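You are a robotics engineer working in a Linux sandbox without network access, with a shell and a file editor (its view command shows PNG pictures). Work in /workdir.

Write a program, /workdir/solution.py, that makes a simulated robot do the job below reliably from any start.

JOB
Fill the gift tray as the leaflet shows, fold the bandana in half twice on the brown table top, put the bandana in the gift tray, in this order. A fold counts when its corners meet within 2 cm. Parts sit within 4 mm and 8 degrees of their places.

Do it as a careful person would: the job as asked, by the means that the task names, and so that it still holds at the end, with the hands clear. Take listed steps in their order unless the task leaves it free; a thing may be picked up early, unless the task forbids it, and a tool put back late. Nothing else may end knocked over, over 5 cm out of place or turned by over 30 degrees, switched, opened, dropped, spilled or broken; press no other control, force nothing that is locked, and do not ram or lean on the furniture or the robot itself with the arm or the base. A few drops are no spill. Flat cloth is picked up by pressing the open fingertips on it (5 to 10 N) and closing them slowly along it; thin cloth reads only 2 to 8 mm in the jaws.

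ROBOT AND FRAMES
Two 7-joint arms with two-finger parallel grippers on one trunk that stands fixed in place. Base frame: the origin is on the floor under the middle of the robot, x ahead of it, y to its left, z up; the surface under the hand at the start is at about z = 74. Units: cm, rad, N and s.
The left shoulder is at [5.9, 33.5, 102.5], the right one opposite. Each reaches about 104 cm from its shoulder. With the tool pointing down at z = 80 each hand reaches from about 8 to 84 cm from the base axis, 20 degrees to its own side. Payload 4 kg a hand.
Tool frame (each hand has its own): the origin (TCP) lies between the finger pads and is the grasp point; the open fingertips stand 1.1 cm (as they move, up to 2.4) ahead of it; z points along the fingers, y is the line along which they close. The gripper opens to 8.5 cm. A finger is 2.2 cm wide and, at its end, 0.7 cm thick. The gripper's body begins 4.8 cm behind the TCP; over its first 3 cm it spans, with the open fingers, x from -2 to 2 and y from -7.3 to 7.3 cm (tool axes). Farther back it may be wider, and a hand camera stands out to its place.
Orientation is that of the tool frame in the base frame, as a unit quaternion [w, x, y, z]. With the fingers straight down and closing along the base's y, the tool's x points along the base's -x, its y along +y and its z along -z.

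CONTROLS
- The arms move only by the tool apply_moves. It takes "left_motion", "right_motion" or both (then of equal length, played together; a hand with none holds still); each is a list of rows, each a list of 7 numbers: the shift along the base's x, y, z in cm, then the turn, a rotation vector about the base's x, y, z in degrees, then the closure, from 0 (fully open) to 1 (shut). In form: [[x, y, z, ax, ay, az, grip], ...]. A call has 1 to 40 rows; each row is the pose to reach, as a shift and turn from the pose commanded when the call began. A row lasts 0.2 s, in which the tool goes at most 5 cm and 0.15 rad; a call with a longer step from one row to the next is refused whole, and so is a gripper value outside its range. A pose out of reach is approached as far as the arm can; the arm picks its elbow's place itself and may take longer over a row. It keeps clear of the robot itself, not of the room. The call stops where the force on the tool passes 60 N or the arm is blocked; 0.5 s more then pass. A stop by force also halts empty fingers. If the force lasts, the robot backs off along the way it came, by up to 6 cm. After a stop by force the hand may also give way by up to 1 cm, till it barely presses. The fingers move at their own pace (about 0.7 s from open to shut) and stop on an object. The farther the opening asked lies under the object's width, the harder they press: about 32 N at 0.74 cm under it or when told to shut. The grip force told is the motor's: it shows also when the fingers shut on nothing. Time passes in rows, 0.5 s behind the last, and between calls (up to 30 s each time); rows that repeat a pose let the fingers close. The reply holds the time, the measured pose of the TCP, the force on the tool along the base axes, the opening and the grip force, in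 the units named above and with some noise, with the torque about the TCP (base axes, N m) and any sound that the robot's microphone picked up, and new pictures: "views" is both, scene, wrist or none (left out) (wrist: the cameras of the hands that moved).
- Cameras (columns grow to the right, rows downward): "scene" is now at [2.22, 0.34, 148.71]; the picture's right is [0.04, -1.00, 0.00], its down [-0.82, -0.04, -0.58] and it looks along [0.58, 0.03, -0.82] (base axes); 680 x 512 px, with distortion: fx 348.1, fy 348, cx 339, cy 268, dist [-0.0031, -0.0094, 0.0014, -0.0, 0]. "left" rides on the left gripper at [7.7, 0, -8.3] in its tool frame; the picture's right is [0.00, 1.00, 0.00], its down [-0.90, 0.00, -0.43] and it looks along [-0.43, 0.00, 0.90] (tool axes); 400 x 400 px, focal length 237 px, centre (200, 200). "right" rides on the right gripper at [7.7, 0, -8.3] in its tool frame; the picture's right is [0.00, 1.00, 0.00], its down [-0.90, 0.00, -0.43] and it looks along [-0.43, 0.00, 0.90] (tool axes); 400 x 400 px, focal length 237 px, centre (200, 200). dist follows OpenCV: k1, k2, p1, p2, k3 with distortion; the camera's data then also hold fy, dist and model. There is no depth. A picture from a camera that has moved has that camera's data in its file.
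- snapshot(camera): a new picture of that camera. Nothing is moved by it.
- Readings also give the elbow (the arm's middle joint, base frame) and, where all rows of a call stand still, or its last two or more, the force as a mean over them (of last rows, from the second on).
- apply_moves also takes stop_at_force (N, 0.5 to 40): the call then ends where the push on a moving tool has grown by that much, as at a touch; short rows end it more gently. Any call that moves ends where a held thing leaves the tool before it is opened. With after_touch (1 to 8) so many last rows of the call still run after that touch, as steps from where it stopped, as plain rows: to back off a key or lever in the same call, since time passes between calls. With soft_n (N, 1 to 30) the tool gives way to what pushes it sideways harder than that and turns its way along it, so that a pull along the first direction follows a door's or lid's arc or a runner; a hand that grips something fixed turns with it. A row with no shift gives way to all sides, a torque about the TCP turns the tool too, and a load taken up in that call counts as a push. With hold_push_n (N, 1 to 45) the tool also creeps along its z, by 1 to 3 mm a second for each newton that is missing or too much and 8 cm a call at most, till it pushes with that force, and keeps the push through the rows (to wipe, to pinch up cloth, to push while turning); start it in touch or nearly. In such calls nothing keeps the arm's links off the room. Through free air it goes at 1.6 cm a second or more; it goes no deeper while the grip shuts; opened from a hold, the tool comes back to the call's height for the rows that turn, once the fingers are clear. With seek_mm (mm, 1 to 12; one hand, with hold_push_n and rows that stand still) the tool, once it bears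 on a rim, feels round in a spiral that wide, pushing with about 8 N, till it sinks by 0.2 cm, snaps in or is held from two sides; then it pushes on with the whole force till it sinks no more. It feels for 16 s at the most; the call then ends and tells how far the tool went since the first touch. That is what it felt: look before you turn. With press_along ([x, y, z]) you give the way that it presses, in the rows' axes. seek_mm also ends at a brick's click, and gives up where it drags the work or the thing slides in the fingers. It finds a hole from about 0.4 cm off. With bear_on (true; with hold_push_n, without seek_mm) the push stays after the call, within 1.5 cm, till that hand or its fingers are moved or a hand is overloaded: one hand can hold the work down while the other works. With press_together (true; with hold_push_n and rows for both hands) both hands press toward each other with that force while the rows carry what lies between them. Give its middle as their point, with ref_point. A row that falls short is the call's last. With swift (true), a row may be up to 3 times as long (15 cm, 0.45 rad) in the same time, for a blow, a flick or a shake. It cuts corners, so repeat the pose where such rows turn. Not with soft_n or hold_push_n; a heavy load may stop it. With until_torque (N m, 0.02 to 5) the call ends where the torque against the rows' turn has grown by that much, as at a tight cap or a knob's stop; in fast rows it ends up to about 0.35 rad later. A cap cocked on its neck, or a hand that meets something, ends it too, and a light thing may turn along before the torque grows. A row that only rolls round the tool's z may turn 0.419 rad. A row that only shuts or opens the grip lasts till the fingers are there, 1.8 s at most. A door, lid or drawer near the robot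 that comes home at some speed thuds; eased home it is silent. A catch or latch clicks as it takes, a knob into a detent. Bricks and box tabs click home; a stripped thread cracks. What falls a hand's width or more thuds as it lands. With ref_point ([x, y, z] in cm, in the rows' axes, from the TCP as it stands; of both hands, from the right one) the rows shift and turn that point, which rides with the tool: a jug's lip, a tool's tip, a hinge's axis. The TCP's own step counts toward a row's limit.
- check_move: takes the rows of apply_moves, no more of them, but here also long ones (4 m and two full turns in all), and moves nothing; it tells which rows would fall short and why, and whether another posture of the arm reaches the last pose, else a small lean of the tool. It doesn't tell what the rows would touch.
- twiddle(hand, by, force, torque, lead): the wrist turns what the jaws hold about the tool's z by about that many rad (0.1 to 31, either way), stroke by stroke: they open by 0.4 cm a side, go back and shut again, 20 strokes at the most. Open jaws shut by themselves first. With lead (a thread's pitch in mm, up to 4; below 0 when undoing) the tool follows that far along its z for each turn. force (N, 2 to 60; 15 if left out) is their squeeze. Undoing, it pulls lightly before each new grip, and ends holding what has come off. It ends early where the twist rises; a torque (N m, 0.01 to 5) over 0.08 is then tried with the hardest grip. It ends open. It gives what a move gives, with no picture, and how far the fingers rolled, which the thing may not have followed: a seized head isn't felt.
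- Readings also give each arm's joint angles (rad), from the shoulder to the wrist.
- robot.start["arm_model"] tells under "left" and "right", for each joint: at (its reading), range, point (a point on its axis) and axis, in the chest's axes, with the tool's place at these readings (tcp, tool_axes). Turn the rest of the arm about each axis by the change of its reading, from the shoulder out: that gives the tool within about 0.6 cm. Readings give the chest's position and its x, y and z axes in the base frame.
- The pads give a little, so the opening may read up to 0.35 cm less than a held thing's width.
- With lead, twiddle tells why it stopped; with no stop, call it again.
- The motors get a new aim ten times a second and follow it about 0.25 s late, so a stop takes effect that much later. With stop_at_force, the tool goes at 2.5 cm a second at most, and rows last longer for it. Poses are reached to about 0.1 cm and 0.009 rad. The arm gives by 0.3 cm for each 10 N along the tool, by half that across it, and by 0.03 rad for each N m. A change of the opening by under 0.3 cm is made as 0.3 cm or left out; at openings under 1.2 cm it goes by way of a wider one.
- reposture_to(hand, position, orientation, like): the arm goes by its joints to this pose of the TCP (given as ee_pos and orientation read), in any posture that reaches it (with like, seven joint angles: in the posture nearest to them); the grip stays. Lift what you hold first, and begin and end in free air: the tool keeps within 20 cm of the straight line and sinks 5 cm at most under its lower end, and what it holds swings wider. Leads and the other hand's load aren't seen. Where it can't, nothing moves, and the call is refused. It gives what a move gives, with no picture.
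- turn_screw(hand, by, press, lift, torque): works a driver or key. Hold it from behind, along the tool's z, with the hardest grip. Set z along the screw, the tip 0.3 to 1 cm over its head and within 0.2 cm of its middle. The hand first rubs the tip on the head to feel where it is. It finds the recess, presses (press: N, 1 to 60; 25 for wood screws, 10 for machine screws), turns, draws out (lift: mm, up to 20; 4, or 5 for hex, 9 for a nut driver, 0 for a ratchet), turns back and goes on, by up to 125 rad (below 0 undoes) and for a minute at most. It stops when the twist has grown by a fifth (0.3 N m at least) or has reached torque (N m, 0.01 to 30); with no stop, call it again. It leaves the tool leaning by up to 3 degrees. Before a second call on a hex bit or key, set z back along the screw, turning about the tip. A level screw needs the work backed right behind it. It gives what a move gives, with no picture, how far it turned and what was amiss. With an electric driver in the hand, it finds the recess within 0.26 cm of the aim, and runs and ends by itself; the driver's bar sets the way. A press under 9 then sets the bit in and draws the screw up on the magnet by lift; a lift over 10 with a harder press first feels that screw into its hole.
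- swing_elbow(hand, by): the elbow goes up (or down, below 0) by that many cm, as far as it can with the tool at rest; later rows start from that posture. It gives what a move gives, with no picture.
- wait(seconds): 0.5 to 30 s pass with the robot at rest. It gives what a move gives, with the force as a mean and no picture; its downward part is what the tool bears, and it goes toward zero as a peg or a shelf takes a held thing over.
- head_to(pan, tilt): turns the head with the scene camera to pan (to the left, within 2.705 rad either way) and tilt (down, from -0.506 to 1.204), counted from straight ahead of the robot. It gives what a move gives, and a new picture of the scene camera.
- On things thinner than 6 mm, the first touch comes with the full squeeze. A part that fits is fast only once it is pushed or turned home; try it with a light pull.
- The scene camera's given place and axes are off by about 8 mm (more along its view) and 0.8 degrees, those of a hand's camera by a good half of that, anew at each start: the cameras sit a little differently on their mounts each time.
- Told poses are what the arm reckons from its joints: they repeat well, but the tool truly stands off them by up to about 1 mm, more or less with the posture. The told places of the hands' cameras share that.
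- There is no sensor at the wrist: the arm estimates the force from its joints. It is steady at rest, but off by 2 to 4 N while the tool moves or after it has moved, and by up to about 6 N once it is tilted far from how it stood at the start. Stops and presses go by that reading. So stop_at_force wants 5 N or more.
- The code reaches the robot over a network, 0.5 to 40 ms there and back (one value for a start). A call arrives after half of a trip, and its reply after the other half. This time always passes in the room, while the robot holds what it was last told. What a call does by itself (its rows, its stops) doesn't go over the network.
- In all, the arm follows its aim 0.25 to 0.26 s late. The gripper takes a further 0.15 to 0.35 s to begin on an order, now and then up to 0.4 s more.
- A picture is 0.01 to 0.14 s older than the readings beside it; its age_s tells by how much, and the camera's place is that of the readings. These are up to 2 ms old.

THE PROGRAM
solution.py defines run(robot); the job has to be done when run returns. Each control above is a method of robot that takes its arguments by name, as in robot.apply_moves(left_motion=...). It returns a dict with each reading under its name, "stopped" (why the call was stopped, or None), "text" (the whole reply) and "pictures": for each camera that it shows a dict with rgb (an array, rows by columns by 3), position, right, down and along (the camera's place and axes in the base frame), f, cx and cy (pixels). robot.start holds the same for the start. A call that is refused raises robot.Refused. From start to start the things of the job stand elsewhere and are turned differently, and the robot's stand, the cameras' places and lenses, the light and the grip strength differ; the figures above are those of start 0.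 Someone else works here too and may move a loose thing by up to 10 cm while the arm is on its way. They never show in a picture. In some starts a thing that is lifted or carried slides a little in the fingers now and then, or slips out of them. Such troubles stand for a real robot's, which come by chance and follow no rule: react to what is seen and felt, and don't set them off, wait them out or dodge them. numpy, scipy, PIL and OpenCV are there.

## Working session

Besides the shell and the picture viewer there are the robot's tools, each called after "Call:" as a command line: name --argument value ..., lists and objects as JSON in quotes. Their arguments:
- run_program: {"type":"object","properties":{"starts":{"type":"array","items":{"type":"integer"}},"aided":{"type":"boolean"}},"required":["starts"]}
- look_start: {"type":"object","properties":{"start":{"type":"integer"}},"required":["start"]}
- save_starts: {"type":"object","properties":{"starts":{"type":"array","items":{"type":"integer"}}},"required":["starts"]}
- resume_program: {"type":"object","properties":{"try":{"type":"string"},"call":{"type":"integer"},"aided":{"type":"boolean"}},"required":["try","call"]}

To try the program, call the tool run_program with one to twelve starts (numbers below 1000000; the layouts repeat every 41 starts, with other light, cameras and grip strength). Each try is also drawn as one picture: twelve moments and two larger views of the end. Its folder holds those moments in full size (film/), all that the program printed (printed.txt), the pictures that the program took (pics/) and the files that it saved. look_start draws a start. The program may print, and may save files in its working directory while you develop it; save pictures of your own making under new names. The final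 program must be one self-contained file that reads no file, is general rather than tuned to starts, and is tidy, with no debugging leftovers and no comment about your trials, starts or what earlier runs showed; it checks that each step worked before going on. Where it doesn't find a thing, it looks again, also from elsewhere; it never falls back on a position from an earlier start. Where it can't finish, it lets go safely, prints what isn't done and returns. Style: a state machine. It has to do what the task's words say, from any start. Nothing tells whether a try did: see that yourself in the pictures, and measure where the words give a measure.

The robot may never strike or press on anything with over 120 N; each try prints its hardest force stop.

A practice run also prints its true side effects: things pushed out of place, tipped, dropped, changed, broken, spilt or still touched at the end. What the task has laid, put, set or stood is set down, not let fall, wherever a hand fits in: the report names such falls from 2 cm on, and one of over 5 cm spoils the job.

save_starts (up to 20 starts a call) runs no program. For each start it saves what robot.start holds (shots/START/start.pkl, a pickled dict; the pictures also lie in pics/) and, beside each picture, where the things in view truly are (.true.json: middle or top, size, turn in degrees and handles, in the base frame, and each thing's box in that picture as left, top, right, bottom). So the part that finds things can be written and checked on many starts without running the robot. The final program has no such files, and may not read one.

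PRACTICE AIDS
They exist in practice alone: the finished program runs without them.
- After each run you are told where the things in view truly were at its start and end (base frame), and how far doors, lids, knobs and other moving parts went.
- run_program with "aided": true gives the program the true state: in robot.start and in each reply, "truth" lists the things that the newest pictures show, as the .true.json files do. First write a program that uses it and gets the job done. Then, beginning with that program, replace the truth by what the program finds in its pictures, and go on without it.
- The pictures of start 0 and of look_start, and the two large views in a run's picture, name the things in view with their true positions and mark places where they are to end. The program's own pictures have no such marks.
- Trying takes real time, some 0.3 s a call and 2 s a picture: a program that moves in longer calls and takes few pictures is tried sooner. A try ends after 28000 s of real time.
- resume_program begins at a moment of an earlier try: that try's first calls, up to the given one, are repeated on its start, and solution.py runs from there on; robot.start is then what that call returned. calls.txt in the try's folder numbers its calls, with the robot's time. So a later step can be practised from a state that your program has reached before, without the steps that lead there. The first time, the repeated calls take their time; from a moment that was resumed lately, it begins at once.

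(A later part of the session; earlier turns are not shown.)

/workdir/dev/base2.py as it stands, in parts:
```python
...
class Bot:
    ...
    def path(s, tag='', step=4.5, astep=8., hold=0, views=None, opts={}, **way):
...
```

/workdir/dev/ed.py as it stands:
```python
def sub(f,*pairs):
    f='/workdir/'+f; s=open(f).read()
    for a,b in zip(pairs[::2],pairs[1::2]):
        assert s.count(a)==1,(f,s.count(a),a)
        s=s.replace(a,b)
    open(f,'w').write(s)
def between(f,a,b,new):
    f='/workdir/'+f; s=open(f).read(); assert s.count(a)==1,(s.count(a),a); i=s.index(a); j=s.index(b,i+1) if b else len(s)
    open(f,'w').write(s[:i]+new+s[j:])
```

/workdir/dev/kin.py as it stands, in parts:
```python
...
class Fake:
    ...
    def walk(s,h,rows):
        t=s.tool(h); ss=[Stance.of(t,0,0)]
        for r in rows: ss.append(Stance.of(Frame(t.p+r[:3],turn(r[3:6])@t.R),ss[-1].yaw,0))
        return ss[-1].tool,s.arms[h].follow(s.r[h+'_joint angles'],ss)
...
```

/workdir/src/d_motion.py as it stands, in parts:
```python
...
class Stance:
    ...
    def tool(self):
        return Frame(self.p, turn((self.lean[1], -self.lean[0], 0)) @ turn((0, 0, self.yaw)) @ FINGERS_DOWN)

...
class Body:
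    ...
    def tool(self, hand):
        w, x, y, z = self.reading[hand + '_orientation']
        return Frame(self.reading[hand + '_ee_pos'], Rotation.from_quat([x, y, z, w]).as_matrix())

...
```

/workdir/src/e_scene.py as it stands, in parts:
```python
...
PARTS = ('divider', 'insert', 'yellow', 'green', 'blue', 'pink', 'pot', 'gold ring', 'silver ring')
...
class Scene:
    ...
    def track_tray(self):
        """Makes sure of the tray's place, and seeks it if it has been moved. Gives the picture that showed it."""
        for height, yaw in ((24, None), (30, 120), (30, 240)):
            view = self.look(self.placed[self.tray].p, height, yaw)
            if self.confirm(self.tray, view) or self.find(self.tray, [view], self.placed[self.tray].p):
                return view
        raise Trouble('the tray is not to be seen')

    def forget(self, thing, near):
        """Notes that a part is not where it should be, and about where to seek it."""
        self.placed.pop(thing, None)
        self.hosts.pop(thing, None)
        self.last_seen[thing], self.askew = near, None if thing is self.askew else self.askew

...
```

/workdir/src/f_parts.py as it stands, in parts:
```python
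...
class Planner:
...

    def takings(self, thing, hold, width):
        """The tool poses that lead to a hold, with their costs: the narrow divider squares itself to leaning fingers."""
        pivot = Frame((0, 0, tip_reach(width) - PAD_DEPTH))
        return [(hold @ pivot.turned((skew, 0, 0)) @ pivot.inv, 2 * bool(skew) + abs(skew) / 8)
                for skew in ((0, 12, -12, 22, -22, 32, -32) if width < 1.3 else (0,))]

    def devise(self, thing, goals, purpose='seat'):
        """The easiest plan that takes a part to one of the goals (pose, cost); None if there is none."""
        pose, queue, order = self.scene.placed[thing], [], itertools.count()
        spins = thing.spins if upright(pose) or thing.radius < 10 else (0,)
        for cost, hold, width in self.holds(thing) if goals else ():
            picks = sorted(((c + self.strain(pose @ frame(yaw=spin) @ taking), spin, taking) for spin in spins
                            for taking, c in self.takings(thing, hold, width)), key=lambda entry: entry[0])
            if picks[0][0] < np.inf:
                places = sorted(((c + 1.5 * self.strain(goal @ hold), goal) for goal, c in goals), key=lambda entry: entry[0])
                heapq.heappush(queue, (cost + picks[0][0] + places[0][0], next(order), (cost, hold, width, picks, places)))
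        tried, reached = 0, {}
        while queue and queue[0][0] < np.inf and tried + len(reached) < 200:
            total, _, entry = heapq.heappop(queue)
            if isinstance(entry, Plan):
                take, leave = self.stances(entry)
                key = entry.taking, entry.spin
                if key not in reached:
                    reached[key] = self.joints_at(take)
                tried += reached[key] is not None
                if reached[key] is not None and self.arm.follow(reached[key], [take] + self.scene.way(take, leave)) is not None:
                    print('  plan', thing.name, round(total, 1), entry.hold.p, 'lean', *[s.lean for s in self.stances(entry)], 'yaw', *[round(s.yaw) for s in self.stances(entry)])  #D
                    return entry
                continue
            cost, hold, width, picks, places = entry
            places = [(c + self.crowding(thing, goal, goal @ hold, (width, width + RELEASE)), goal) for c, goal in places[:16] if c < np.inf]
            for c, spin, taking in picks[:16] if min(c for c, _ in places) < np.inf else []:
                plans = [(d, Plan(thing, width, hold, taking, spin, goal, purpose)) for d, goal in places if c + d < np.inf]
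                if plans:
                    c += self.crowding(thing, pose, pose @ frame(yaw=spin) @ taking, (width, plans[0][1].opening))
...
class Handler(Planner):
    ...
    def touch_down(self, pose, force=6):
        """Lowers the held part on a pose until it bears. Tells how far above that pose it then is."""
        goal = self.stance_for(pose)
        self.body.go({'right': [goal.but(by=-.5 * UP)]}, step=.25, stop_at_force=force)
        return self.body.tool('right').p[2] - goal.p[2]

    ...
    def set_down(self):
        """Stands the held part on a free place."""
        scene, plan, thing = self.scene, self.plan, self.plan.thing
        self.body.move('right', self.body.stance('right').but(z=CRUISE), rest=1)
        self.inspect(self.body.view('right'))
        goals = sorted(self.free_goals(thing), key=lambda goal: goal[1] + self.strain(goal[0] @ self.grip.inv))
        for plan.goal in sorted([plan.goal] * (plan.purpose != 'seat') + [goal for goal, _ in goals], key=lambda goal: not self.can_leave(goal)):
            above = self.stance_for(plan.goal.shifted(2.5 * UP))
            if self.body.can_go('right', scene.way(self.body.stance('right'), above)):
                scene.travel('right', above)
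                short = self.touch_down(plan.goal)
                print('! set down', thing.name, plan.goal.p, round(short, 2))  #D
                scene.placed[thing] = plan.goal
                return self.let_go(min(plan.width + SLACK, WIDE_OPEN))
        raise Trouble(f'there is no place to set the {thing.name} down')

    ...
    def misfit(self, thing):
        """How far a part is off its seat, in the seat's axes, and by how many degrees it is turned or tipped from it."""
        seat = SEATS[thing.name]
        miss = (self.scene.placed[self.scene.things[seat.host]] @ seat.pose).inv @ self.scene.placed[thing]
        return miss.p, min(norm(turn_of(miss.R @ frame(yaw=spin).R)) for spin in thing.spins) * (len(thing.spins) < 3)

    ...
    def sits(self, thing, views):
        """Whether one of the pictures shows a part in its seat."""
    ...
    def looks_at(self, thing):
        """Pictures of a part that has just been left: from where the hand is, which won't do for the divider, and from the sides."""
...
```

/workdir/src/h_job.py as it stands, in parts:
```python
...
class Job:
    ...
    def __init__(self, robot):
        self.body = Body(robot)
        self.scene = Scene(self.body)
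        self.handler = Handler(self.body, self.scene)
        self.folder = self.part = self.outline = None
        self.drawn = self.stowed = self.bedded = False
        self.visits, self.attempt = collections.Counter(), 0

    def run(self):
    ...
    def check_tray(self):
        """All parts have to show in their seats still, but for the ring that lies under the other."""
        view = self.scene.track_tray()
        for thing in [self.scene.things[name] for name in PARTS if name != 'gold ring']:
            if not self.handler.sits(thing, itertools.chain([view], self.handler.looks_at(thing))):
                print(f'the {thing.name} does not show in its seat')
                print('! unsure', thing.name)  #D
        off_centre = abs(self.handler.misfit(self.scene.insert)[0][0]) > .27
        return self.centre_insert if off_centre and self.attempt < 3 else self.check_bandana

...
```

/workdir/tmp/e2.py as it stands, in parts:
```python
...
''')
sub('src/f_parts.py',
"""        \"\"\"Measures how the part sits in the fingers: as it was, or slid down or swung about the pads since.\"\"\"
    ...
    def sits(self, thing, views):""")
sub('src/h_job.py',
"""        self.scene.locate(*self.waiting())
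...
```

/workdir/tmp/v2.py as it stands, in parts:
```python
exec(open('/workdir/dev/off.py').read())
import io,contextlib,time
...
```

```bash
cd /workdir && cat dev/build.sh; cat src/a_geom.py; sed -n 1,120p src/c_vision.py; python3 -m pyflakes --version
```

```text
cd /workdir; cat src/*.py dev/wrap.py "$@" > solution.py; python3 -m py_compile solution.py
import collections
import functools
import heapq
import itertools

import cv2
import numpy as np
from scipy import ndimage
from scipy.spatial.transform import Rotation

# ---------------------------------------------------------------- geometry

UP = np.array([0., 0., 1.])
norm = np.linalg.norm


def vec(*values):
    return np.array(values, float)


def unit(v):
    return np.asarray(v, float) / max(norm(v), 1e-9)


def at_height(p, z):
    return vec(p[0], p[1], z)


def at_level(points, z):
    return np.c_[points[:, :2], np.full(len(points), z)]


def level(v):
    return unit(at_height(v, 0))


def heading(v):
    return np.degrees(np.arctan2(v[1], v[0]))


def towards(degrees):
    return vec(np.cos(np.radians(degrees)), np.sin(np.radians(degrees)), 0)


def turn(rotation_vector):
    """The rotation matrix of a rotation vector in degrees."""
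    return cv2.Rodrigues(np.radians(np.asarray(rotation_vector, float)))[0]


def turn_of(matrix):
    return Rotation.from_matrix(matrix).as_rotvec(degrees=True)


def angle_between(a, b):
    return np.degrees(np.arccos(np.clip(unit(a) @ unit(b), -1, 1)))


def nearest_turn(angle, reference, period=360):
    return angle + period * round((reference - angle) / period)


class Frame:
    """A rigid placement: frame(points) maps points out of it, a @ b chains two."""

    def __init__(self, p=(0, 0, 0), R=np.eye(3)):
        self.p, self.R = np.array(p, float), np.array(R, float)

    def __call__(self, points):
        return np.asarray(points, float) @ self.R.T + self.p

    def __matmul__(self, other):
        return Frame(self(other.p), self.R @ other.R)

    @property
    def inv(self):
        return Frame(-self.R.T @ self.p, self.R.T)

    def shifted(self, by):
        return Frame(self.p + by, self.R)

    def turned(self, rotation_vector):
        """Turned about its own origin, by a vector in the outer axes."""
        return Frame(self.p, turn(rotation_vector) @ self.R)


def frame(x=0., y=0., z=0., yaw=0.):
    return Frame((x, y, z), turn((0, 0, yaw)))


class Solid:
    """An upright box or cylinder in the frame of the thing that it belongs to."""

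    def __init__(self, x, y, size, z0, z1, colour=None, bore=0.):
        self.round, self.bore = np.isscalar(size), bore
        sx, sy = (size, size) if self.round else size
        self.mid, self.half = vec(x, y, (z0 + z1) / 2), vec(sx, sy, z1 - z0) / 2
        self.colour = colour

    def distance(self, points):
        """How far the points lie outside; below zero inside."""
        q = np.abs(points - self.mid)
        if self.round:
            q = np.stack([np.hypot(q[..., 0], q[..., 1]), q[..., 2]], -1) - self.half[1:]
        else:
            q = q - self.half
        return norm(np.maximum(q, 0), axis=-1) + np.minimum(q.max(-1), 0)

    def hides(self, points, eye, grow=0.):
        """Whether the solid lies between each point and the eye."""
        o, d, half = points - self.mid, eye - points, self.half + grow
        d = np.where(np.abs(d) < 1e-9, 1e-9, d)
        a, b = (-half - o) / d, (half - o) / d
        enter, leave = np.minimum(a, b).max(1), np.maximum(a, b).min(1)
        if self.round:
            dd, od = (d[:, :2] ** 2).sum(1), (o * d)[:, :2].sum(1)
            root = np.sqrt(np.maximum(od ** 2 - dd * ((o[:, :2] ** 2).sum(1) - half[0] ** 2), 0))
            enter, leave = np.maximum(enter, (-od - root) / dd), np.minimum(leave, (root - od) / dd)
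        return np.minimum(leave, 1) > np.maximum(enter, 0)

    def grown(self, by):
        size = 2 * (self.half[0] if self.round else self.half[:2]) + 2 * by
        return Solid(*self.mid[:2], size, self.mid[2] - 1.1 * self.half[2], self.mid[2] + 1.1 * self.half[2], self.colour, self.bore - 2 * by)

    def skin(self, step):
        """Points on the surface, and the outward area vector that each stands for."""
        def spread(half):
            n = max(2, int(round(2 * half / step)))
            return ((np.arange(n) + .5) / n * 2 - 1) * half, 2 * half / n
        rows = []
        for axis in [2] if self.round else range(3):
            i, j = (axis + 1) % 3, (axis + 2) % 3
            (us, du), (vs, dv) = spread(self.half[i]), spread(self.half[j])
            for u, v, side in itertools.product(us, vs, (-1, 1)):
                if not self.round or self.bore / 2 <= np.hypot(u, v) < self.half[0]:
                    rows.append(np.r_[np.roll([side * self.half[axis], u, v], axis), np.roll([side * du * dv, 0, 0], axis)])
        if self.round:
            (arcs, du), (zs, dv) = spread(np.pi * self.half[0]), spread(self.half[2])
            for arc, z in itertools.product(arcs, zs):
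                out = towards(np.degrees(arc / self.half[0]))
                rows.append(np.r_[out * self.half[0] + z * UP, out * du * dv])
        return np.array(rows)[:, :3] + self.mid, np.array(rows)[:, 3:]


def line(a, b, step=.3):
    """An edge as rows of point and direction."""
    a, b = vec(*a), vec(*b)
    n = int(np.clip(norm(b - a) / step, 2, 24))
    margin = min(.25 / norm(b - a), .3)
    return np.c_[a + np.linspace(margin, 1 - margin, n)[:, None] * (b - a), np.tile(unit(b - a), (n, 1))]


def circle(x, y, z, diameter):
    a = np.linspace(0, 2 * np.pi, int(8 + 8 * diameter), endpoint=False)
    c, s = np.cos(a), np.sin(a)
    return np.c_[x + c * diameter / 2, y + s * diameter / 2, 0 * a + z, -s, c, 0 * a]


def rectangle(x, y, z, size):
    corners = [(x + i * size[0] / 2, y + j * size[1] / 2, z) for i, j in ((-1, -1), (1, -1), (1, 1), (-1, 1))]
    return np.vstack([line(corners[k - 1], corners[k]) for k in range(4)])


def box_edges(size, z0, z1):
    posts = [line((i * size[0] / 2, j * size[1] / 2, z0), (i * size[0] / 2, j * size[1] / 2, z1))
             for i in (-1, 1) for j in (-1, 1)]
    return np.vstack([rectangle(0, 0, z0, size), rectangle(0, 0, z1, size)] + posts)


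# ---------------------------------------------------------------- seeing

def tip_reach(opening):
    """How far the fingertips stand ahead of the TCP."""
    return np.sqrt(32.66 - (opening / 2 - .55) ** 2) - 3.255


def finger_shades(opening):
    """Boxes in the tool frame that cover all that the palm and the fingers hide from the hand's camera."""
    tip, palm = tip_reach(opening), Solid(0, 0, (3.6, 7), -8, -4.9)
    return [palm] + [Solid(0, side * (opening / 2 + middle), size, tip - far, tip - near) for side in (-1, 1)
                     for middle, size, far, near in ((.6, (2.6, 1.6), 2, -.2), (1., (2.8, 2.4), 4, 1.2), (1.9, (3.6, 4.2), 7.5, 3))]


def filled(mask):
    """A mask rid of specks, with its narrow gaps and its holes closed."""
    mask = cv2.morphologyEx(mask.astype(np.uint8), cv2.MORPH_OPEN, np.ones((2, 2), np.uint8))
    return ndimage.binary_fill_holes(cv2.morphologyEx(mask, cv2.MORPH_CLOSE, np.ones((15, 15), np.uint8)))


class Camera:
    """What is learnt about one camera: the error of its mount (cm, degrees), and how it shows the table's brown."""

    def __init__(self):
        self.mount, self.calibrated, self.brown = np.zeros(6), False, None


class View:
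    """One picture, with the camera that took it, its hand's tool at that moment, and points along the arms in view."""

    def __init__(self, picture, camera, tool=None, opening=0., limbs=()):
        axes = np.array([picture['right'], picture['down'], picture['along']]).T
        self.told = Frame(picture['position'], Rotation.from_matrix(axes).as_matrix())
        self.camera, self.tool, self.limbs = camera, tool, limbs
        self.shades = finger_shades(opening) if tool else []
        self.f, self.centre = vec(picture['f'], picture.get('fy', picture['f'])), vec(picture['cx'], picture['cy']) - .5
        rgb = np.asarray(picture['rgb'], np.float32)
        if picture.get('dist') is not None:
            lens = np.array([[self.f[0], 0, self.centre[0]], [0, self.f[1], self.centre[1]], [0, 0, 1]])
            rgb = cv2.undistort(rgb, lens, vec(*picture['dist']))
        self.rgb, self.size = cv2.GaussianBlur(rgb, (0, 0), .7), vec(*rgb.shape[1::-1])

    def colour(self):
        """A mask for each colour, told by red and blue against green and by brightness, all against the table's."""
        if self.camera.brown is None:
            self.camera.brown = self.table_colour()
        logs = np.log(self.rgb + 4) - self.camera.brown
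        red, blue, light = logs[..., 0] - logs[..., 1], logs[..., 2] - logs[..., 1], logs.mean(2)
        brown = (np.abs(red) < .12) & (np.abs(blue + 1.7 * red) < .15)
        reddish = (red > .05) & (blue > .08) & (blue + red > .28)
        pale = (red > -.45) & (red < -.13) & (blue > .02) & (blue < .43) & (light > -.1)
        return {
            'brown': brown,
            'gold': (blue + 2 * red < -.21) & (blue < -.04) & (red > -.2) & (red < .3),
            'green': (red < -.2) & (blue < np.minimum(-.25 - red, .15)),
            'teal': (red < -.62) & (blue > .22) & (blue < .52),
            'blue': (red < -.1) & (blue > .2 + .7 * np.minimum(-red, .3) + .25 * np.maximum(-.45 - red, 0)),
            'red': reddish,
            'pink': reddish & (red - light < .65),
            'pale': pale,
            'white': pale & (blue > .24),
            'black': (light < -.6) & (red < -.1) & (blue > .05) & (blue < .4)}

    @property
    def eye(self):
        return self.told @ Frame(self.camera.mount[:3], turn(self.camera.mount[3:]))

    def logs_at(self, points):
        pixels = self.project(points)
        return np.log(self.sample(pixels[None, self.inside(pixels)])[0] + 4)

    def table_colour(self):
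        """The commonest brown in the direction of the table top."""
        found = self.logs_at(np.array(list(itertools.product(range(35, 90), range(-65, 45), [TABLE])), float))
        tint, middle = found[:, [0, 2]] - found[:, [1]], vec(.33, -.38)
        for width in (.18, .13, .1, .1):
            apart = norm(tint - middle, axis=1)
            chosen = apart <= max(width, np.quantile(apart, .05))
            middle = np.median(tint[chosen], 0)
        return np.median(found[chosen], 0)

    def take_colours_from(self, tray_pose):
        """The table's sheen shifts its colour in close views; the tray's matt floor is the steadier standard."""
        floor = np.array(list(itertools.product(range(-6, 7), range(-8, 9), [TRAY_WALL])), float)
        self.camera.brown = np.median(self.logs_at(tray_pose(floor)), 0) - (.58, .815, 1.)

    def project(self, points):
        q = self.eye.inv(points)
        return q[..., :2] / np.maximum(q[..., 2:], .5) * self.f + self.centre

    def inside(self, pixels, margin=1):
        return ((pixels >= margin) & (pixels <= self.size - 1 - margin)).all(-1)

    def ground(self, pixels, z):
        """Where the rays of these pixels meet the level z."""
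        eye = self.eye
        rays = np.c_[(pixels - self.centre) / self.f, np.ones(len(pixels))] @ eye.R.T
        return eye.p + rays * ((z - eye.p[2]) / np.minimum(rays[:, 2], -.05))[:, None]

    def sample(self, pixels, image=None):
        pixels = pixels.astype(np.float32)
        return cv2.remap(self.rgb if image is None else image, pixels[..., 0], pixels[..., 1], cv2.INTER_CUBIC,
                         borderMode=cv2.BORDER_REPLICATE)

    def sees(self, points, placed, own=None):
        """Which points are in the picture and hidden neither by the fingers nor by the placed things."""
        eye, seen = self.eye.p, self.inside(self.project(points), 4)
        for thing, pose in placed.items():
            local, origin = pose.inv(points), pose.inv(eye)
            for solid in thing.solids:
                seen &= ~solid.hides(local, origin, -.09 if thing is own else .1)
        for solid in self.shades:
            seen &= ~solid.hides(self.tool.inv(points), self.tool.inv(eye))
        return seen

    def cover(self, placed):
        """A mask of the pixels that the arms, the fingers and the placed things take up."""
python3.13: No module named pyflakes
```

```bash
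cd /workdir && cat > dev/final.sh <<'E'
cd /workdir; cat src/*.py | grep -v '  #D$' > solution.py; python3 -m py_compile solution.py; python3 - <<'P'
import ast,re,collections
s=open('/workdir/solution.py').read(); t=ast.parse(s)
words=collections.Counter(re.findall(r'\w+',s))
for n in ast.walk(t):
    if isinstance(n,(ast.FunctionDef,ast.ClassDef)) and words[n.name]<2 and not n.name.startswith('__'): print('unused def',n.name)
    if isinstance(n,ast.FunctionDef):
        st={x.id for x in ast.walk(n) if isinstance(x,ast.Name) and isinstance(x.ctx,ast.Store)}|{a.arg for a in n.args.args}
        ld={x.id for x in ast.walk(n) if isinstance(x,ast.Name) and isinstance(x.ctx,ast.Load)}
        if st-ld-{'_','self'}: print('unused var',n.name,st-ld-{'_','self'})
for n in t.body:
    if isinstance(n,ast.Assign):
        for x in ast.walk(n):
            if isinstance(x,ast.Name) and isinstance(x.ctx,ast.Store) and words[x.id]<2: print('unused const',x.id)
import builtins
defined=set(dir(builtins))|{x.id for x in ast.walk(t) if isinstance(x,ast.Name) and isinstance(x.ctx,ast.Store)}|{x.name for x in ast.walk(t) if isinstance(x,(ast.FunctionDef,ast.ClassDef,ast.ExceptHandler))}|{x.arg for x in ast.walk(t) if isinstance(x,ast.arg)}|{(a.asname or a.name) for x in ast.walk(t) if isinstance(x,(ast.Import,ast.ImportFrom)) for a in x.names}
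print('undefined',{x.id for x in ast.walk(t) if isinstance(x,ast.Name)}-defined)
print(len(s.split('\n')),'lines, longest',max(map(len,s.split('\n'))),'; #D' , s.count('#D'))
P
grep -n 'print(' solution.py
E
sh dev/final.sh; awk 'length>140' solution.py | wc -l
```

```text
unused var takings {'thing'}
unused var devise {'total'}
unused var set_down {'short'}
undefined set()
2398 lines, longest 154 ; #D 0
2217:                print(f'{key[0]}: {trouble}')
2290:                print(f'the {thing.name} does not show in its seat')
2308:            print('the bandana does not lie neatly')
2360:        print('the tray is filled, and the folded bandana lies in it')
2389:        print('not done: ' + ', '.join(left))
13
```

```bash
cd /workdir && grep -c 'STATE check_tray' runs/*/calls.log | grep -v ':0' | wc -l; grep '! unsure\|! untidy\|! not seated' runs/*/calls.log | cut -c1-120 | tail -40
```

```text
43
runs/013_start1/calls.log:! not seated insert
runs/013_start1/calls.log:! not seated yellow
runs/013_start1/calls.log:! not seated green
runs/013_start1/calls.log:! not seated blue
runs/013_start1/calls.log:! not seated pot
runs/013_start1/calls.log:! not seated gold ring
runs/013_start1/calls.log:! not seated silver ring
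runs/015_start2/calls.log:! not seated insert
runs/015_start4/calls.log:! not seated insert
runs/015_start5/calls.log:! not seated insert
runs/016_start6/calls.log:! not seated insert
runs/089_start6/calls.log:! untidy [16.52 16.69 18.66 19.04]
runs/092_start14/calls.log:! not seated divider
runs/092_start21/calls.log:! not seated pink
runs/121_start213/calls.log:! untidy [16.31 17.   17.37 18.48]
runs/124_start208/calls.log:! not seated insert
runs/124_start208/calls.log:! not seated twice insert
runs/129_start236/calls.log:! not seated insert
runs/129_start236/calls.log:! not seated twice insert
```

```bash
cd /workdir && grep '^!' runs/121_start213/calls.log | cut -c1-170 | tail -32; echo; grep -h '^! laid [0-9]' runs/1[12]*/calls.log | cut -c1-110
```

```text
! slid in hand green [0.  0.  0.2] 0.95
! slid in hand blue [ 0.   -0.02  0.23] 1.0
! slid in hand pink [-0.01 -0.01  0.23] 1.0
! rim pink 0 1.13
! seen0 pairs 31.7(8.8 -30.5 -0.1) 32.6(31.6 8.1 0.2) top 76.0
! draw [60.07 22.47] -74 [61.43  7.22] -92 [12.8   7.72]
! seen0 pairs 32.7(1.5 -32.7 -0.1) 32.8(32.7 2.0 -0.1) top 75.5 0.0
! crease 2.5 [-14.57   0.     1.  ] [14.57  0.   -1.  ] [ 59.71   8.59 183.05] [ 54.   4. 180.]
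! pinch at 16.2 16.5 -16.5 -16.5 in 1.4 1.4 1.3 1.3 tilt 0.08 w 0.26 0.26
! sym 1.8 -1.44 0.94
! sym -1.8 1.44 0.98
! hang pairs 0.4(0.3 0.1 0.2) 1.4(1.3 -0.3 0.4) top 91.9 0.26 0.26
! laid pairs 0.4(0.3 0.0 0.2) 0.4(0.3 -0.2 0.2) top 76.1 0.26 0.26
! seen1 pairs 0.4(0.3 -0.1 0.2) 0.4(0.3 -0.2 0.2) top 75.0
! crease 4.7 [ 4.76  0.   -1.  ] [-4.96 25.    1.  ] [ 60.95   4.1  270.48] [ 52.     8.   270.48]
! pinch at -16.8 16.6 16.8 -16.7 in 2.9 2.5 2.6 3.0 tilt 0.27 w 0.38 0.32
! hang 2.9 al 0.3 -0.2 -0.8 0.8 sd 1.3 -0.9 -1.4 0.9 z 0.1 -0.3 -0.1 0.5 top 92.7 0.35 0.32
! laid 2.6 al 0.3 0.1 -0.8 0.4 sd 1.1 -0.8 -1.1 0.7 top 77.3 0.38 0.32
! seenNone 2.6 al 0.3 0.1 -0.7 0.2 sd 1.2 -0.7 -1.2 0.8 top 76.6
! untidy [16.31 17.   17.37 18.48]
! slid [ 58.24 -48.54] 6 [ 58.24 -48.54] -69 [ 0.19 -0.13]
! crease 1.5 [ 0  0 -1] [ 52.43   9.23 271.94] [ 56.31 -54.4  292.21]
! pinch at -12.5 -12.3 -11.5 -12.4 in -0.8 -0.7 -0.6 -0.7 tilt 0.24 w 0.35
! hang 1.9 al -0.1 0.8 -0.2 -0.4 sd 0.9 -0.6 -1.0 0.6 top 83.9 0.35
! laid 2.0 al -0.6 0.8 0.4 -0.7 sd 0.8 -0.6 -0.8 0.5 top 78.1 0.35
! seen2 2.0 al -0.6 0.8 0.4 -0.7 sd 0.8 -0.6 -0.8 0.5 top 76.9
! seen2 2.0 al -0.6 0.8 0.4 -0.7 sd 0.8 -0.6 -0.8 0.5 top 76.5 0.0
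! slid [ 58.07 -48.54] -68 [ 58.24 -48.54] 6 [0.11 0.01]
! END insert 0.04 -0.02 -0.00 yellow -0.14 0.07 -0.00 pot -0.13 -0.08 -0.00 silver ring -0.16 -0.16 0.00 | cloth 2.1 at -0.4 0.4 top 76.5 real 1084

! laid 0.9 al 0.4 -0.0 -0.5 0.1 sd 0.1 0.1 -0.2 -0.1 top 77.4 0.37 0.37
! laid 0.5 al 0.1 -0.1 -0.1 0.0 sd 0.2 -0.0 -0.1 -0.0 top 78.0 0.59
! laid 1.2 al 0.1 0.6 -0.3 -0.3 sd -0.1 0.4 -0.1 -0.2 top 77.3 0.44 0.32
! laid 0.7 al -0.2 0.3 0.1 -0.2 sd -0.2 0.2 0.1 -0.2 top 78.5 0.52
! laid 0.8 al 0.2 -0.1 -0.4 0.2 sd 0.2 0.1 -0.1 -0.1 top 77.4 0.4 0.32
! laid 0.5 al 0.1 -0.1 0.0 0.0 sd 0.2 -0.1 -0.2 0.0 top 78.1 0.61
! laid 0.9 al 0.3 0.0 -0.5 0.2 sd 0.1 0.1 -0.1 -0.2 top 77.5 0.36 0.36
! laid 0.5 al 0.1 -0.1 -0.1 0.0 sd 0.1 0.1 -0.1 -0.1 top 77.9 0.64
! laid 0.7 al 0.2 0.0 -0.4 0.1 sd 0.1 0.2 -0.1 -0.2 top 77.4 0.36 0.36
! laid 0.6 al -0.2 0.2 0.2 -0.1 sd -0.0 0.2 0.0 -0.1 top 78.2 0.61
! laid 0.7 al 0.3 0.1 -0.4 -0.0 sd -0.0 0.2 0.0 -0.2 top 77.4 0.35 0.64
! laid 0.5 al 0.1 0.0 -0.0 -0.1 sd 0.1 0.0 -0.1 0.0 top 78.1 0.61
! laid 1.1 al 0.4 0.1 -0.6 0.2 sd 0.1 0.2 -0.2 -0.1 top 77.4 0.42 0.3
! laid 0.7 al 0.2 0.1 -0.3 -0.1 sd 0.2 0.1 -0.3 0.0 top 78.4 0.49
! laid 1.0 al 0.4 -0.0 -0.5 0.2 sd 0.1 0.3 -0.2 -0.1 top 77.4 0.35 0.35
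! laid 0.6 al 0.2 0.0 -0.2 -0.0 sd 0.1 0.1 -0.2 0.0 top 77.9 0.68
! laid 1.2 al 0.4 0.1 -0.7 0.3 sd 0.2 0.3 -0.3 -0.1 top 77.4 0.36 0.28
! laid 0.7 al 0.2 -0.1 -0.2 0.1 sd 0.2 -0.1 -0.2 0.1 top 78.1 0.45
! laid 0.8 al 0.3 -0.0 -0.4 0.2 sd 0.2 0.2 -0.2 -0.1 top 77.5 0.36 0.36
! laid 0.5 al 0.0 -0.0 -0.0 0.0 sd 0.1 -0.0 -0.1 0.0 top 78.0 0.69
! laid 0.9 al 0.3 0.1 -0.5 0.2 sd 0.2 0.2 -0.2 -0.1 top 77.6 0.36 0.32
! laid 0.7 al 0.2 0.1 -0.3 0.0 sd 0.2 0.1 -0.3 -0.0 top 77.9 0.52
! laid 1.2 al 0.4 0.3 -0.8 0.2 sd 0.1 0.3 -0.2 -0.2 top 77.4 0.4 0.36
! laid 0.5 al 0.1 -0.0 -0.1 0.0 sd 0.1 0.1 -0.0 -0.2 top 78.2 0.6
! laid 0.9 al 0.3 0.1 -0.5 0.2 sd 0.1 0.2 -0.1 -0.2 top 77.4 0.36 0.36
! laid 0.5 al 0.0 -0.1 0.0 0.0 sd 0.0 0.1 -0.1 -0.1 top 78.0 0.6
! laid 2.6 al 0.3 0.1 -0.8 0.4 sd 1.1 -0.8 -1.1 0.7 top 77.3 0.38 0.32
! laid 2.0 al -0.6 0.8 0.4 -0.7 sd 0.8 -0.6 -0.8 0.5 top 78.1 0.35
! laid 0.9 al 0.2 0.0 -0.5 0.2 sd 0.1 0.2 -0.1 -0.3 top 77.5 0.36 0.27
! laid 0.5 al 0.1 -0.1 -0.0 0.1 sd 0.2 0.0 -0.2 -0.1 top 78.2 0.6
! laid 0.8 al 0.2 0.1 -0.5 0.1 sd -0.1 0.3 -0.1 -0.2 top 77.5 0.35 0.41
! laid 0.5 al 0.1 0.0 -0.0 -0.1 sd 0.0 0.0 -0.1 0.1 top 78.2 0.68
! laid 1.4 al 0.3 0.1 -0.7 0.2 sd 0.4 -0.0 -0.5 0.1 top 77.5 0.35 0.28
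! laid 1.0 al 0.0 0.0 -0.3 0.2 sd 0.3 -0.1 -0.5 0.3 top 78.0 0.65
! laid 0.8 al 0.3 -0.0 -0.4 0.2 sd 0.2 0.1 -0.2 -0.1 top 77.4 0.35 0.35
! laid 0.7 al 0.2 -0.0 -0.2 0.1 sd 0.2 0.1 -0.2 -0.1 top 78.0 0.64
! laid 1.0 al 0.3 0.1 -0.6 0.2 sd 0.1 0.2 -0.3 -0.1 top 77.4 0.47 0.36
! laid 0.5 al 0.1 -0.0 -0.1 0.0 sd 0.2 0.0 -0.2 -0.0 top 78.0 1.27
! laid 1.1 al 0.5 -0.1 -0.6 0.1 sd -0.1 0.3 0.1 -0.4 top 77.5 0.4 0.33
! laid 0.9 al -0.1 -0.1 0.6 -0.3 sd 0.2 -0.0 -0.0 -0.1 top 78.2 0.88
! laid 1.1 al 0.4 -0.1 -0.6 0.2 sd 0.2 0.1 -0.2 -0.1 top 77.4 0.41 0.37
! laid 0.5 al 0.0 -0.1 0.0 0.0 sd 0.2 -0.1 -0.2 0.0 top 78.6 0.44
! laid 0.9 al 0.2 0.0 -0.5 0.2 sd 0.2 0.2 -0.1 -0.2 top 77.4 0.36 0.4
! laid 0.5 al 0.0 -0.2 0.1 0.0 sd 0.1 0.1 -0.1 -0.1 top 77.9 0.52
! laid 1.0 al 0.3 0.1 -0.6 0.2 sd 0.1 0.1 -0.1 -0.2 top 77.6 0.36 0.36
! laid 0.5 al 0.0 -0.0 -0.1 0.1 sd 0.2 -0.1 -0.2 0.0 top 77.9 0.52
! laid 1.1 al 0.4 -0.1 -0.5 0.3 sd 0.3 -0.1 -0.3 0.0 top 77.5 0.36 0.29
! laid 0.6 al 0.1 0.0 0.0 -0.1 sd 0.3 -0.1 -0.2 0.1 top 78.1 0.68
! laid 1.0 al 0.1 0.3 -0.5 0.2 sd -0.2 0.6 -0.0 -0.3 top 77.5 0.41 0.27
! laid 0.6 al -0.0 0.0 0.2 -0.2 sd -0.1 0.3 0.0 -0.2 top 78.2 0.65
! laid 1.0 al 0.4 0.1 -0.6 0.1 sd 0.1 0.2 -0.2 -0.2 top 77.4 0.38 0.35
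! laid 0.5 al 0.1 0.0 -0.1 -0.0 sd 0.1 0.0 -0.1 -0.0 top 78.0 1.28
! laid 0.9 al 0.3 0.2 -0.6 0.1 sd 0.0 0.2 -0.1 -0.2 top 77.4 0.36 0.29
! laid 1.0 al -0.2 -0.2 0.7 -0.3 sd 0.1 0.0 -0.1 -0.1 top 78.4 0.44
! laid 1.1 al 0.3 0.0 -0.7 0.3 sd 0.1 0.2 -0.3 -0.1 top 77.5 0.36 0.33
! laid 0.6 al 0.1 -0.1 -0.0 0.0 sd 0.2 0.1 -0.3 0.0 top 78.0 0.57
! laid 1.2 al 0.3 -0.0 -0.6 0.3 sd 0.4 -0.0 -0.3 -0.0 top 77.6 0.36 0.33
! laid 0.8 al 0.1 -0.0 -0.1 0.1 sd 0.3 -0.0 -0.3 0.0 top 78.3 0.36
! laid 0.9 al 0.4 -0.0 -0.5 0.1 sd 0.2 0.2 -0.2 -0.1 top 77.6 0.36 0.36
! laid 0.5 al 0.0 -0.0 -0.0 0.0 sd 0.1 0.1 -0.0 -0.1 top 78.0 0.63
! laid 0.9 al 0.2 -0.0 -0.4 0.3 sd 0.2 0.1 -0.3 -0.0 top 77.5 0.36 0.31
! laid 0.5 al 0.0 -0.1 -0.0 0.0 sd 0.1 0.0 -0.2 0.0 top 77.9 0.6
! laid 0.9 al 0.3 0.0 -0.5 0.1 sd 0.1 0.1 -0.1 -0.2 top 77.5 0.37 0.37
! laid 0.5 al 0.1 -0.1 -0.0 0.0 sd 0.2 -0.0 -0.1 -0.0 top 78.0 0.63
! laid 0.7 al -0.3 0.1 -0.1 0.3 sd -0.2 0.2 0.1 -0.1 top 77.4 0.39 0.36
! laid 0.6 al 0.0 0.1 0.1 -0.2 sd -0.0 0.1 -0.0 0.0 top 78.4 0.68
```

```bash
cd /workdir && cat > tmp/ed1.py <<'E'
import sys; sys.path.insert(0,'/workdir/dev')
from ed import *
sub('src/f_parts.py','def takings(self, thing, hold, width):','def takings(self, hold, width):','self.takings(thing, hold, width)','self.takings(hold, width)',
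'total, _, entry = heapq.heappop(queue)','entry = heapq.heappop(queue)[2]',"print('  plan', thing.name, round(total, 1), ","print('  plan', thing.name, ",
'''                short = self.touch_down(plan.goal)
                print('! set down', thing.name, plan.goal.p, round(short, 2))  #D
''','''                self.touch_down(plan.goal)
                print('! set down', thing.name, plan.goal.p, round(self.body.tool('right').p[2] - above.p[2] + 2.5, 2))  #D
''')
sub('src/h_job.py','''        view = self.scene.track_tray()
        for thing in [self.scene.things[name] for name in PARTS if name != 'gold ring']:
            if not self.handler.sits(thing, itertools.chain([view], self.handler.looks_at(thing))):
                print(f'the {thing.name} does not show in its seat')
                print('! unsure', thing.name)  #D
        off_centre = abs(self.handler.misfit(self.scene.insert)[0][0]) > .27
''','''        scene, view = self.scene, self.scene.track_tray()
        for thing in [scene.things[name] for name in PARTS if name != 'gold ring']:
            if not self.handler.sits(thing, itertools.chain([view], self.handler.looks_at(thing))):
                print('! unsure', thing.name)  #D
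                if scene.hosts[thing] is scene.insert and self.attempt < 3:
                    scene.forget(thing, scene.placed[thing].p)
                    return self.next_part
                self.doubts.add(f'the {thing.name} does not show in its seat')
        off_centre = abs(self.handler.misfit(scene.insert)[0][0]) > .27
''',
'''        self.visits, self.attempt = collections.Counter(), 0
''','''        self.visits, self.attempt, self.doubts = collections.Counter(), 0, set()
''',
'''            print('the bandana does not lie neatly')
''','''            self.doubts.add('the bandana did not lie neatly')
''',
'''        print('the tray is filled, and the folded bandana lies in it')
''','''        print('; but '.join(['the tray is filled, and the folded bandana lies in it', *sorted(self.doubts)]))
''')
E
python3 tmp/ed1.py; sh dev/final.sh; sh dev/build.sh
```

```text
undefined set()
2401 lines, longest 154 ; #D 0
2217:                print(f'{key[0]}: {trouble}')
2363:        print('; but '.join(['the tray is filled, and the folded bandana lies in it', *sorted(self.doubts)]))
2392:        print('not done: ' + ', '.join(left))
```

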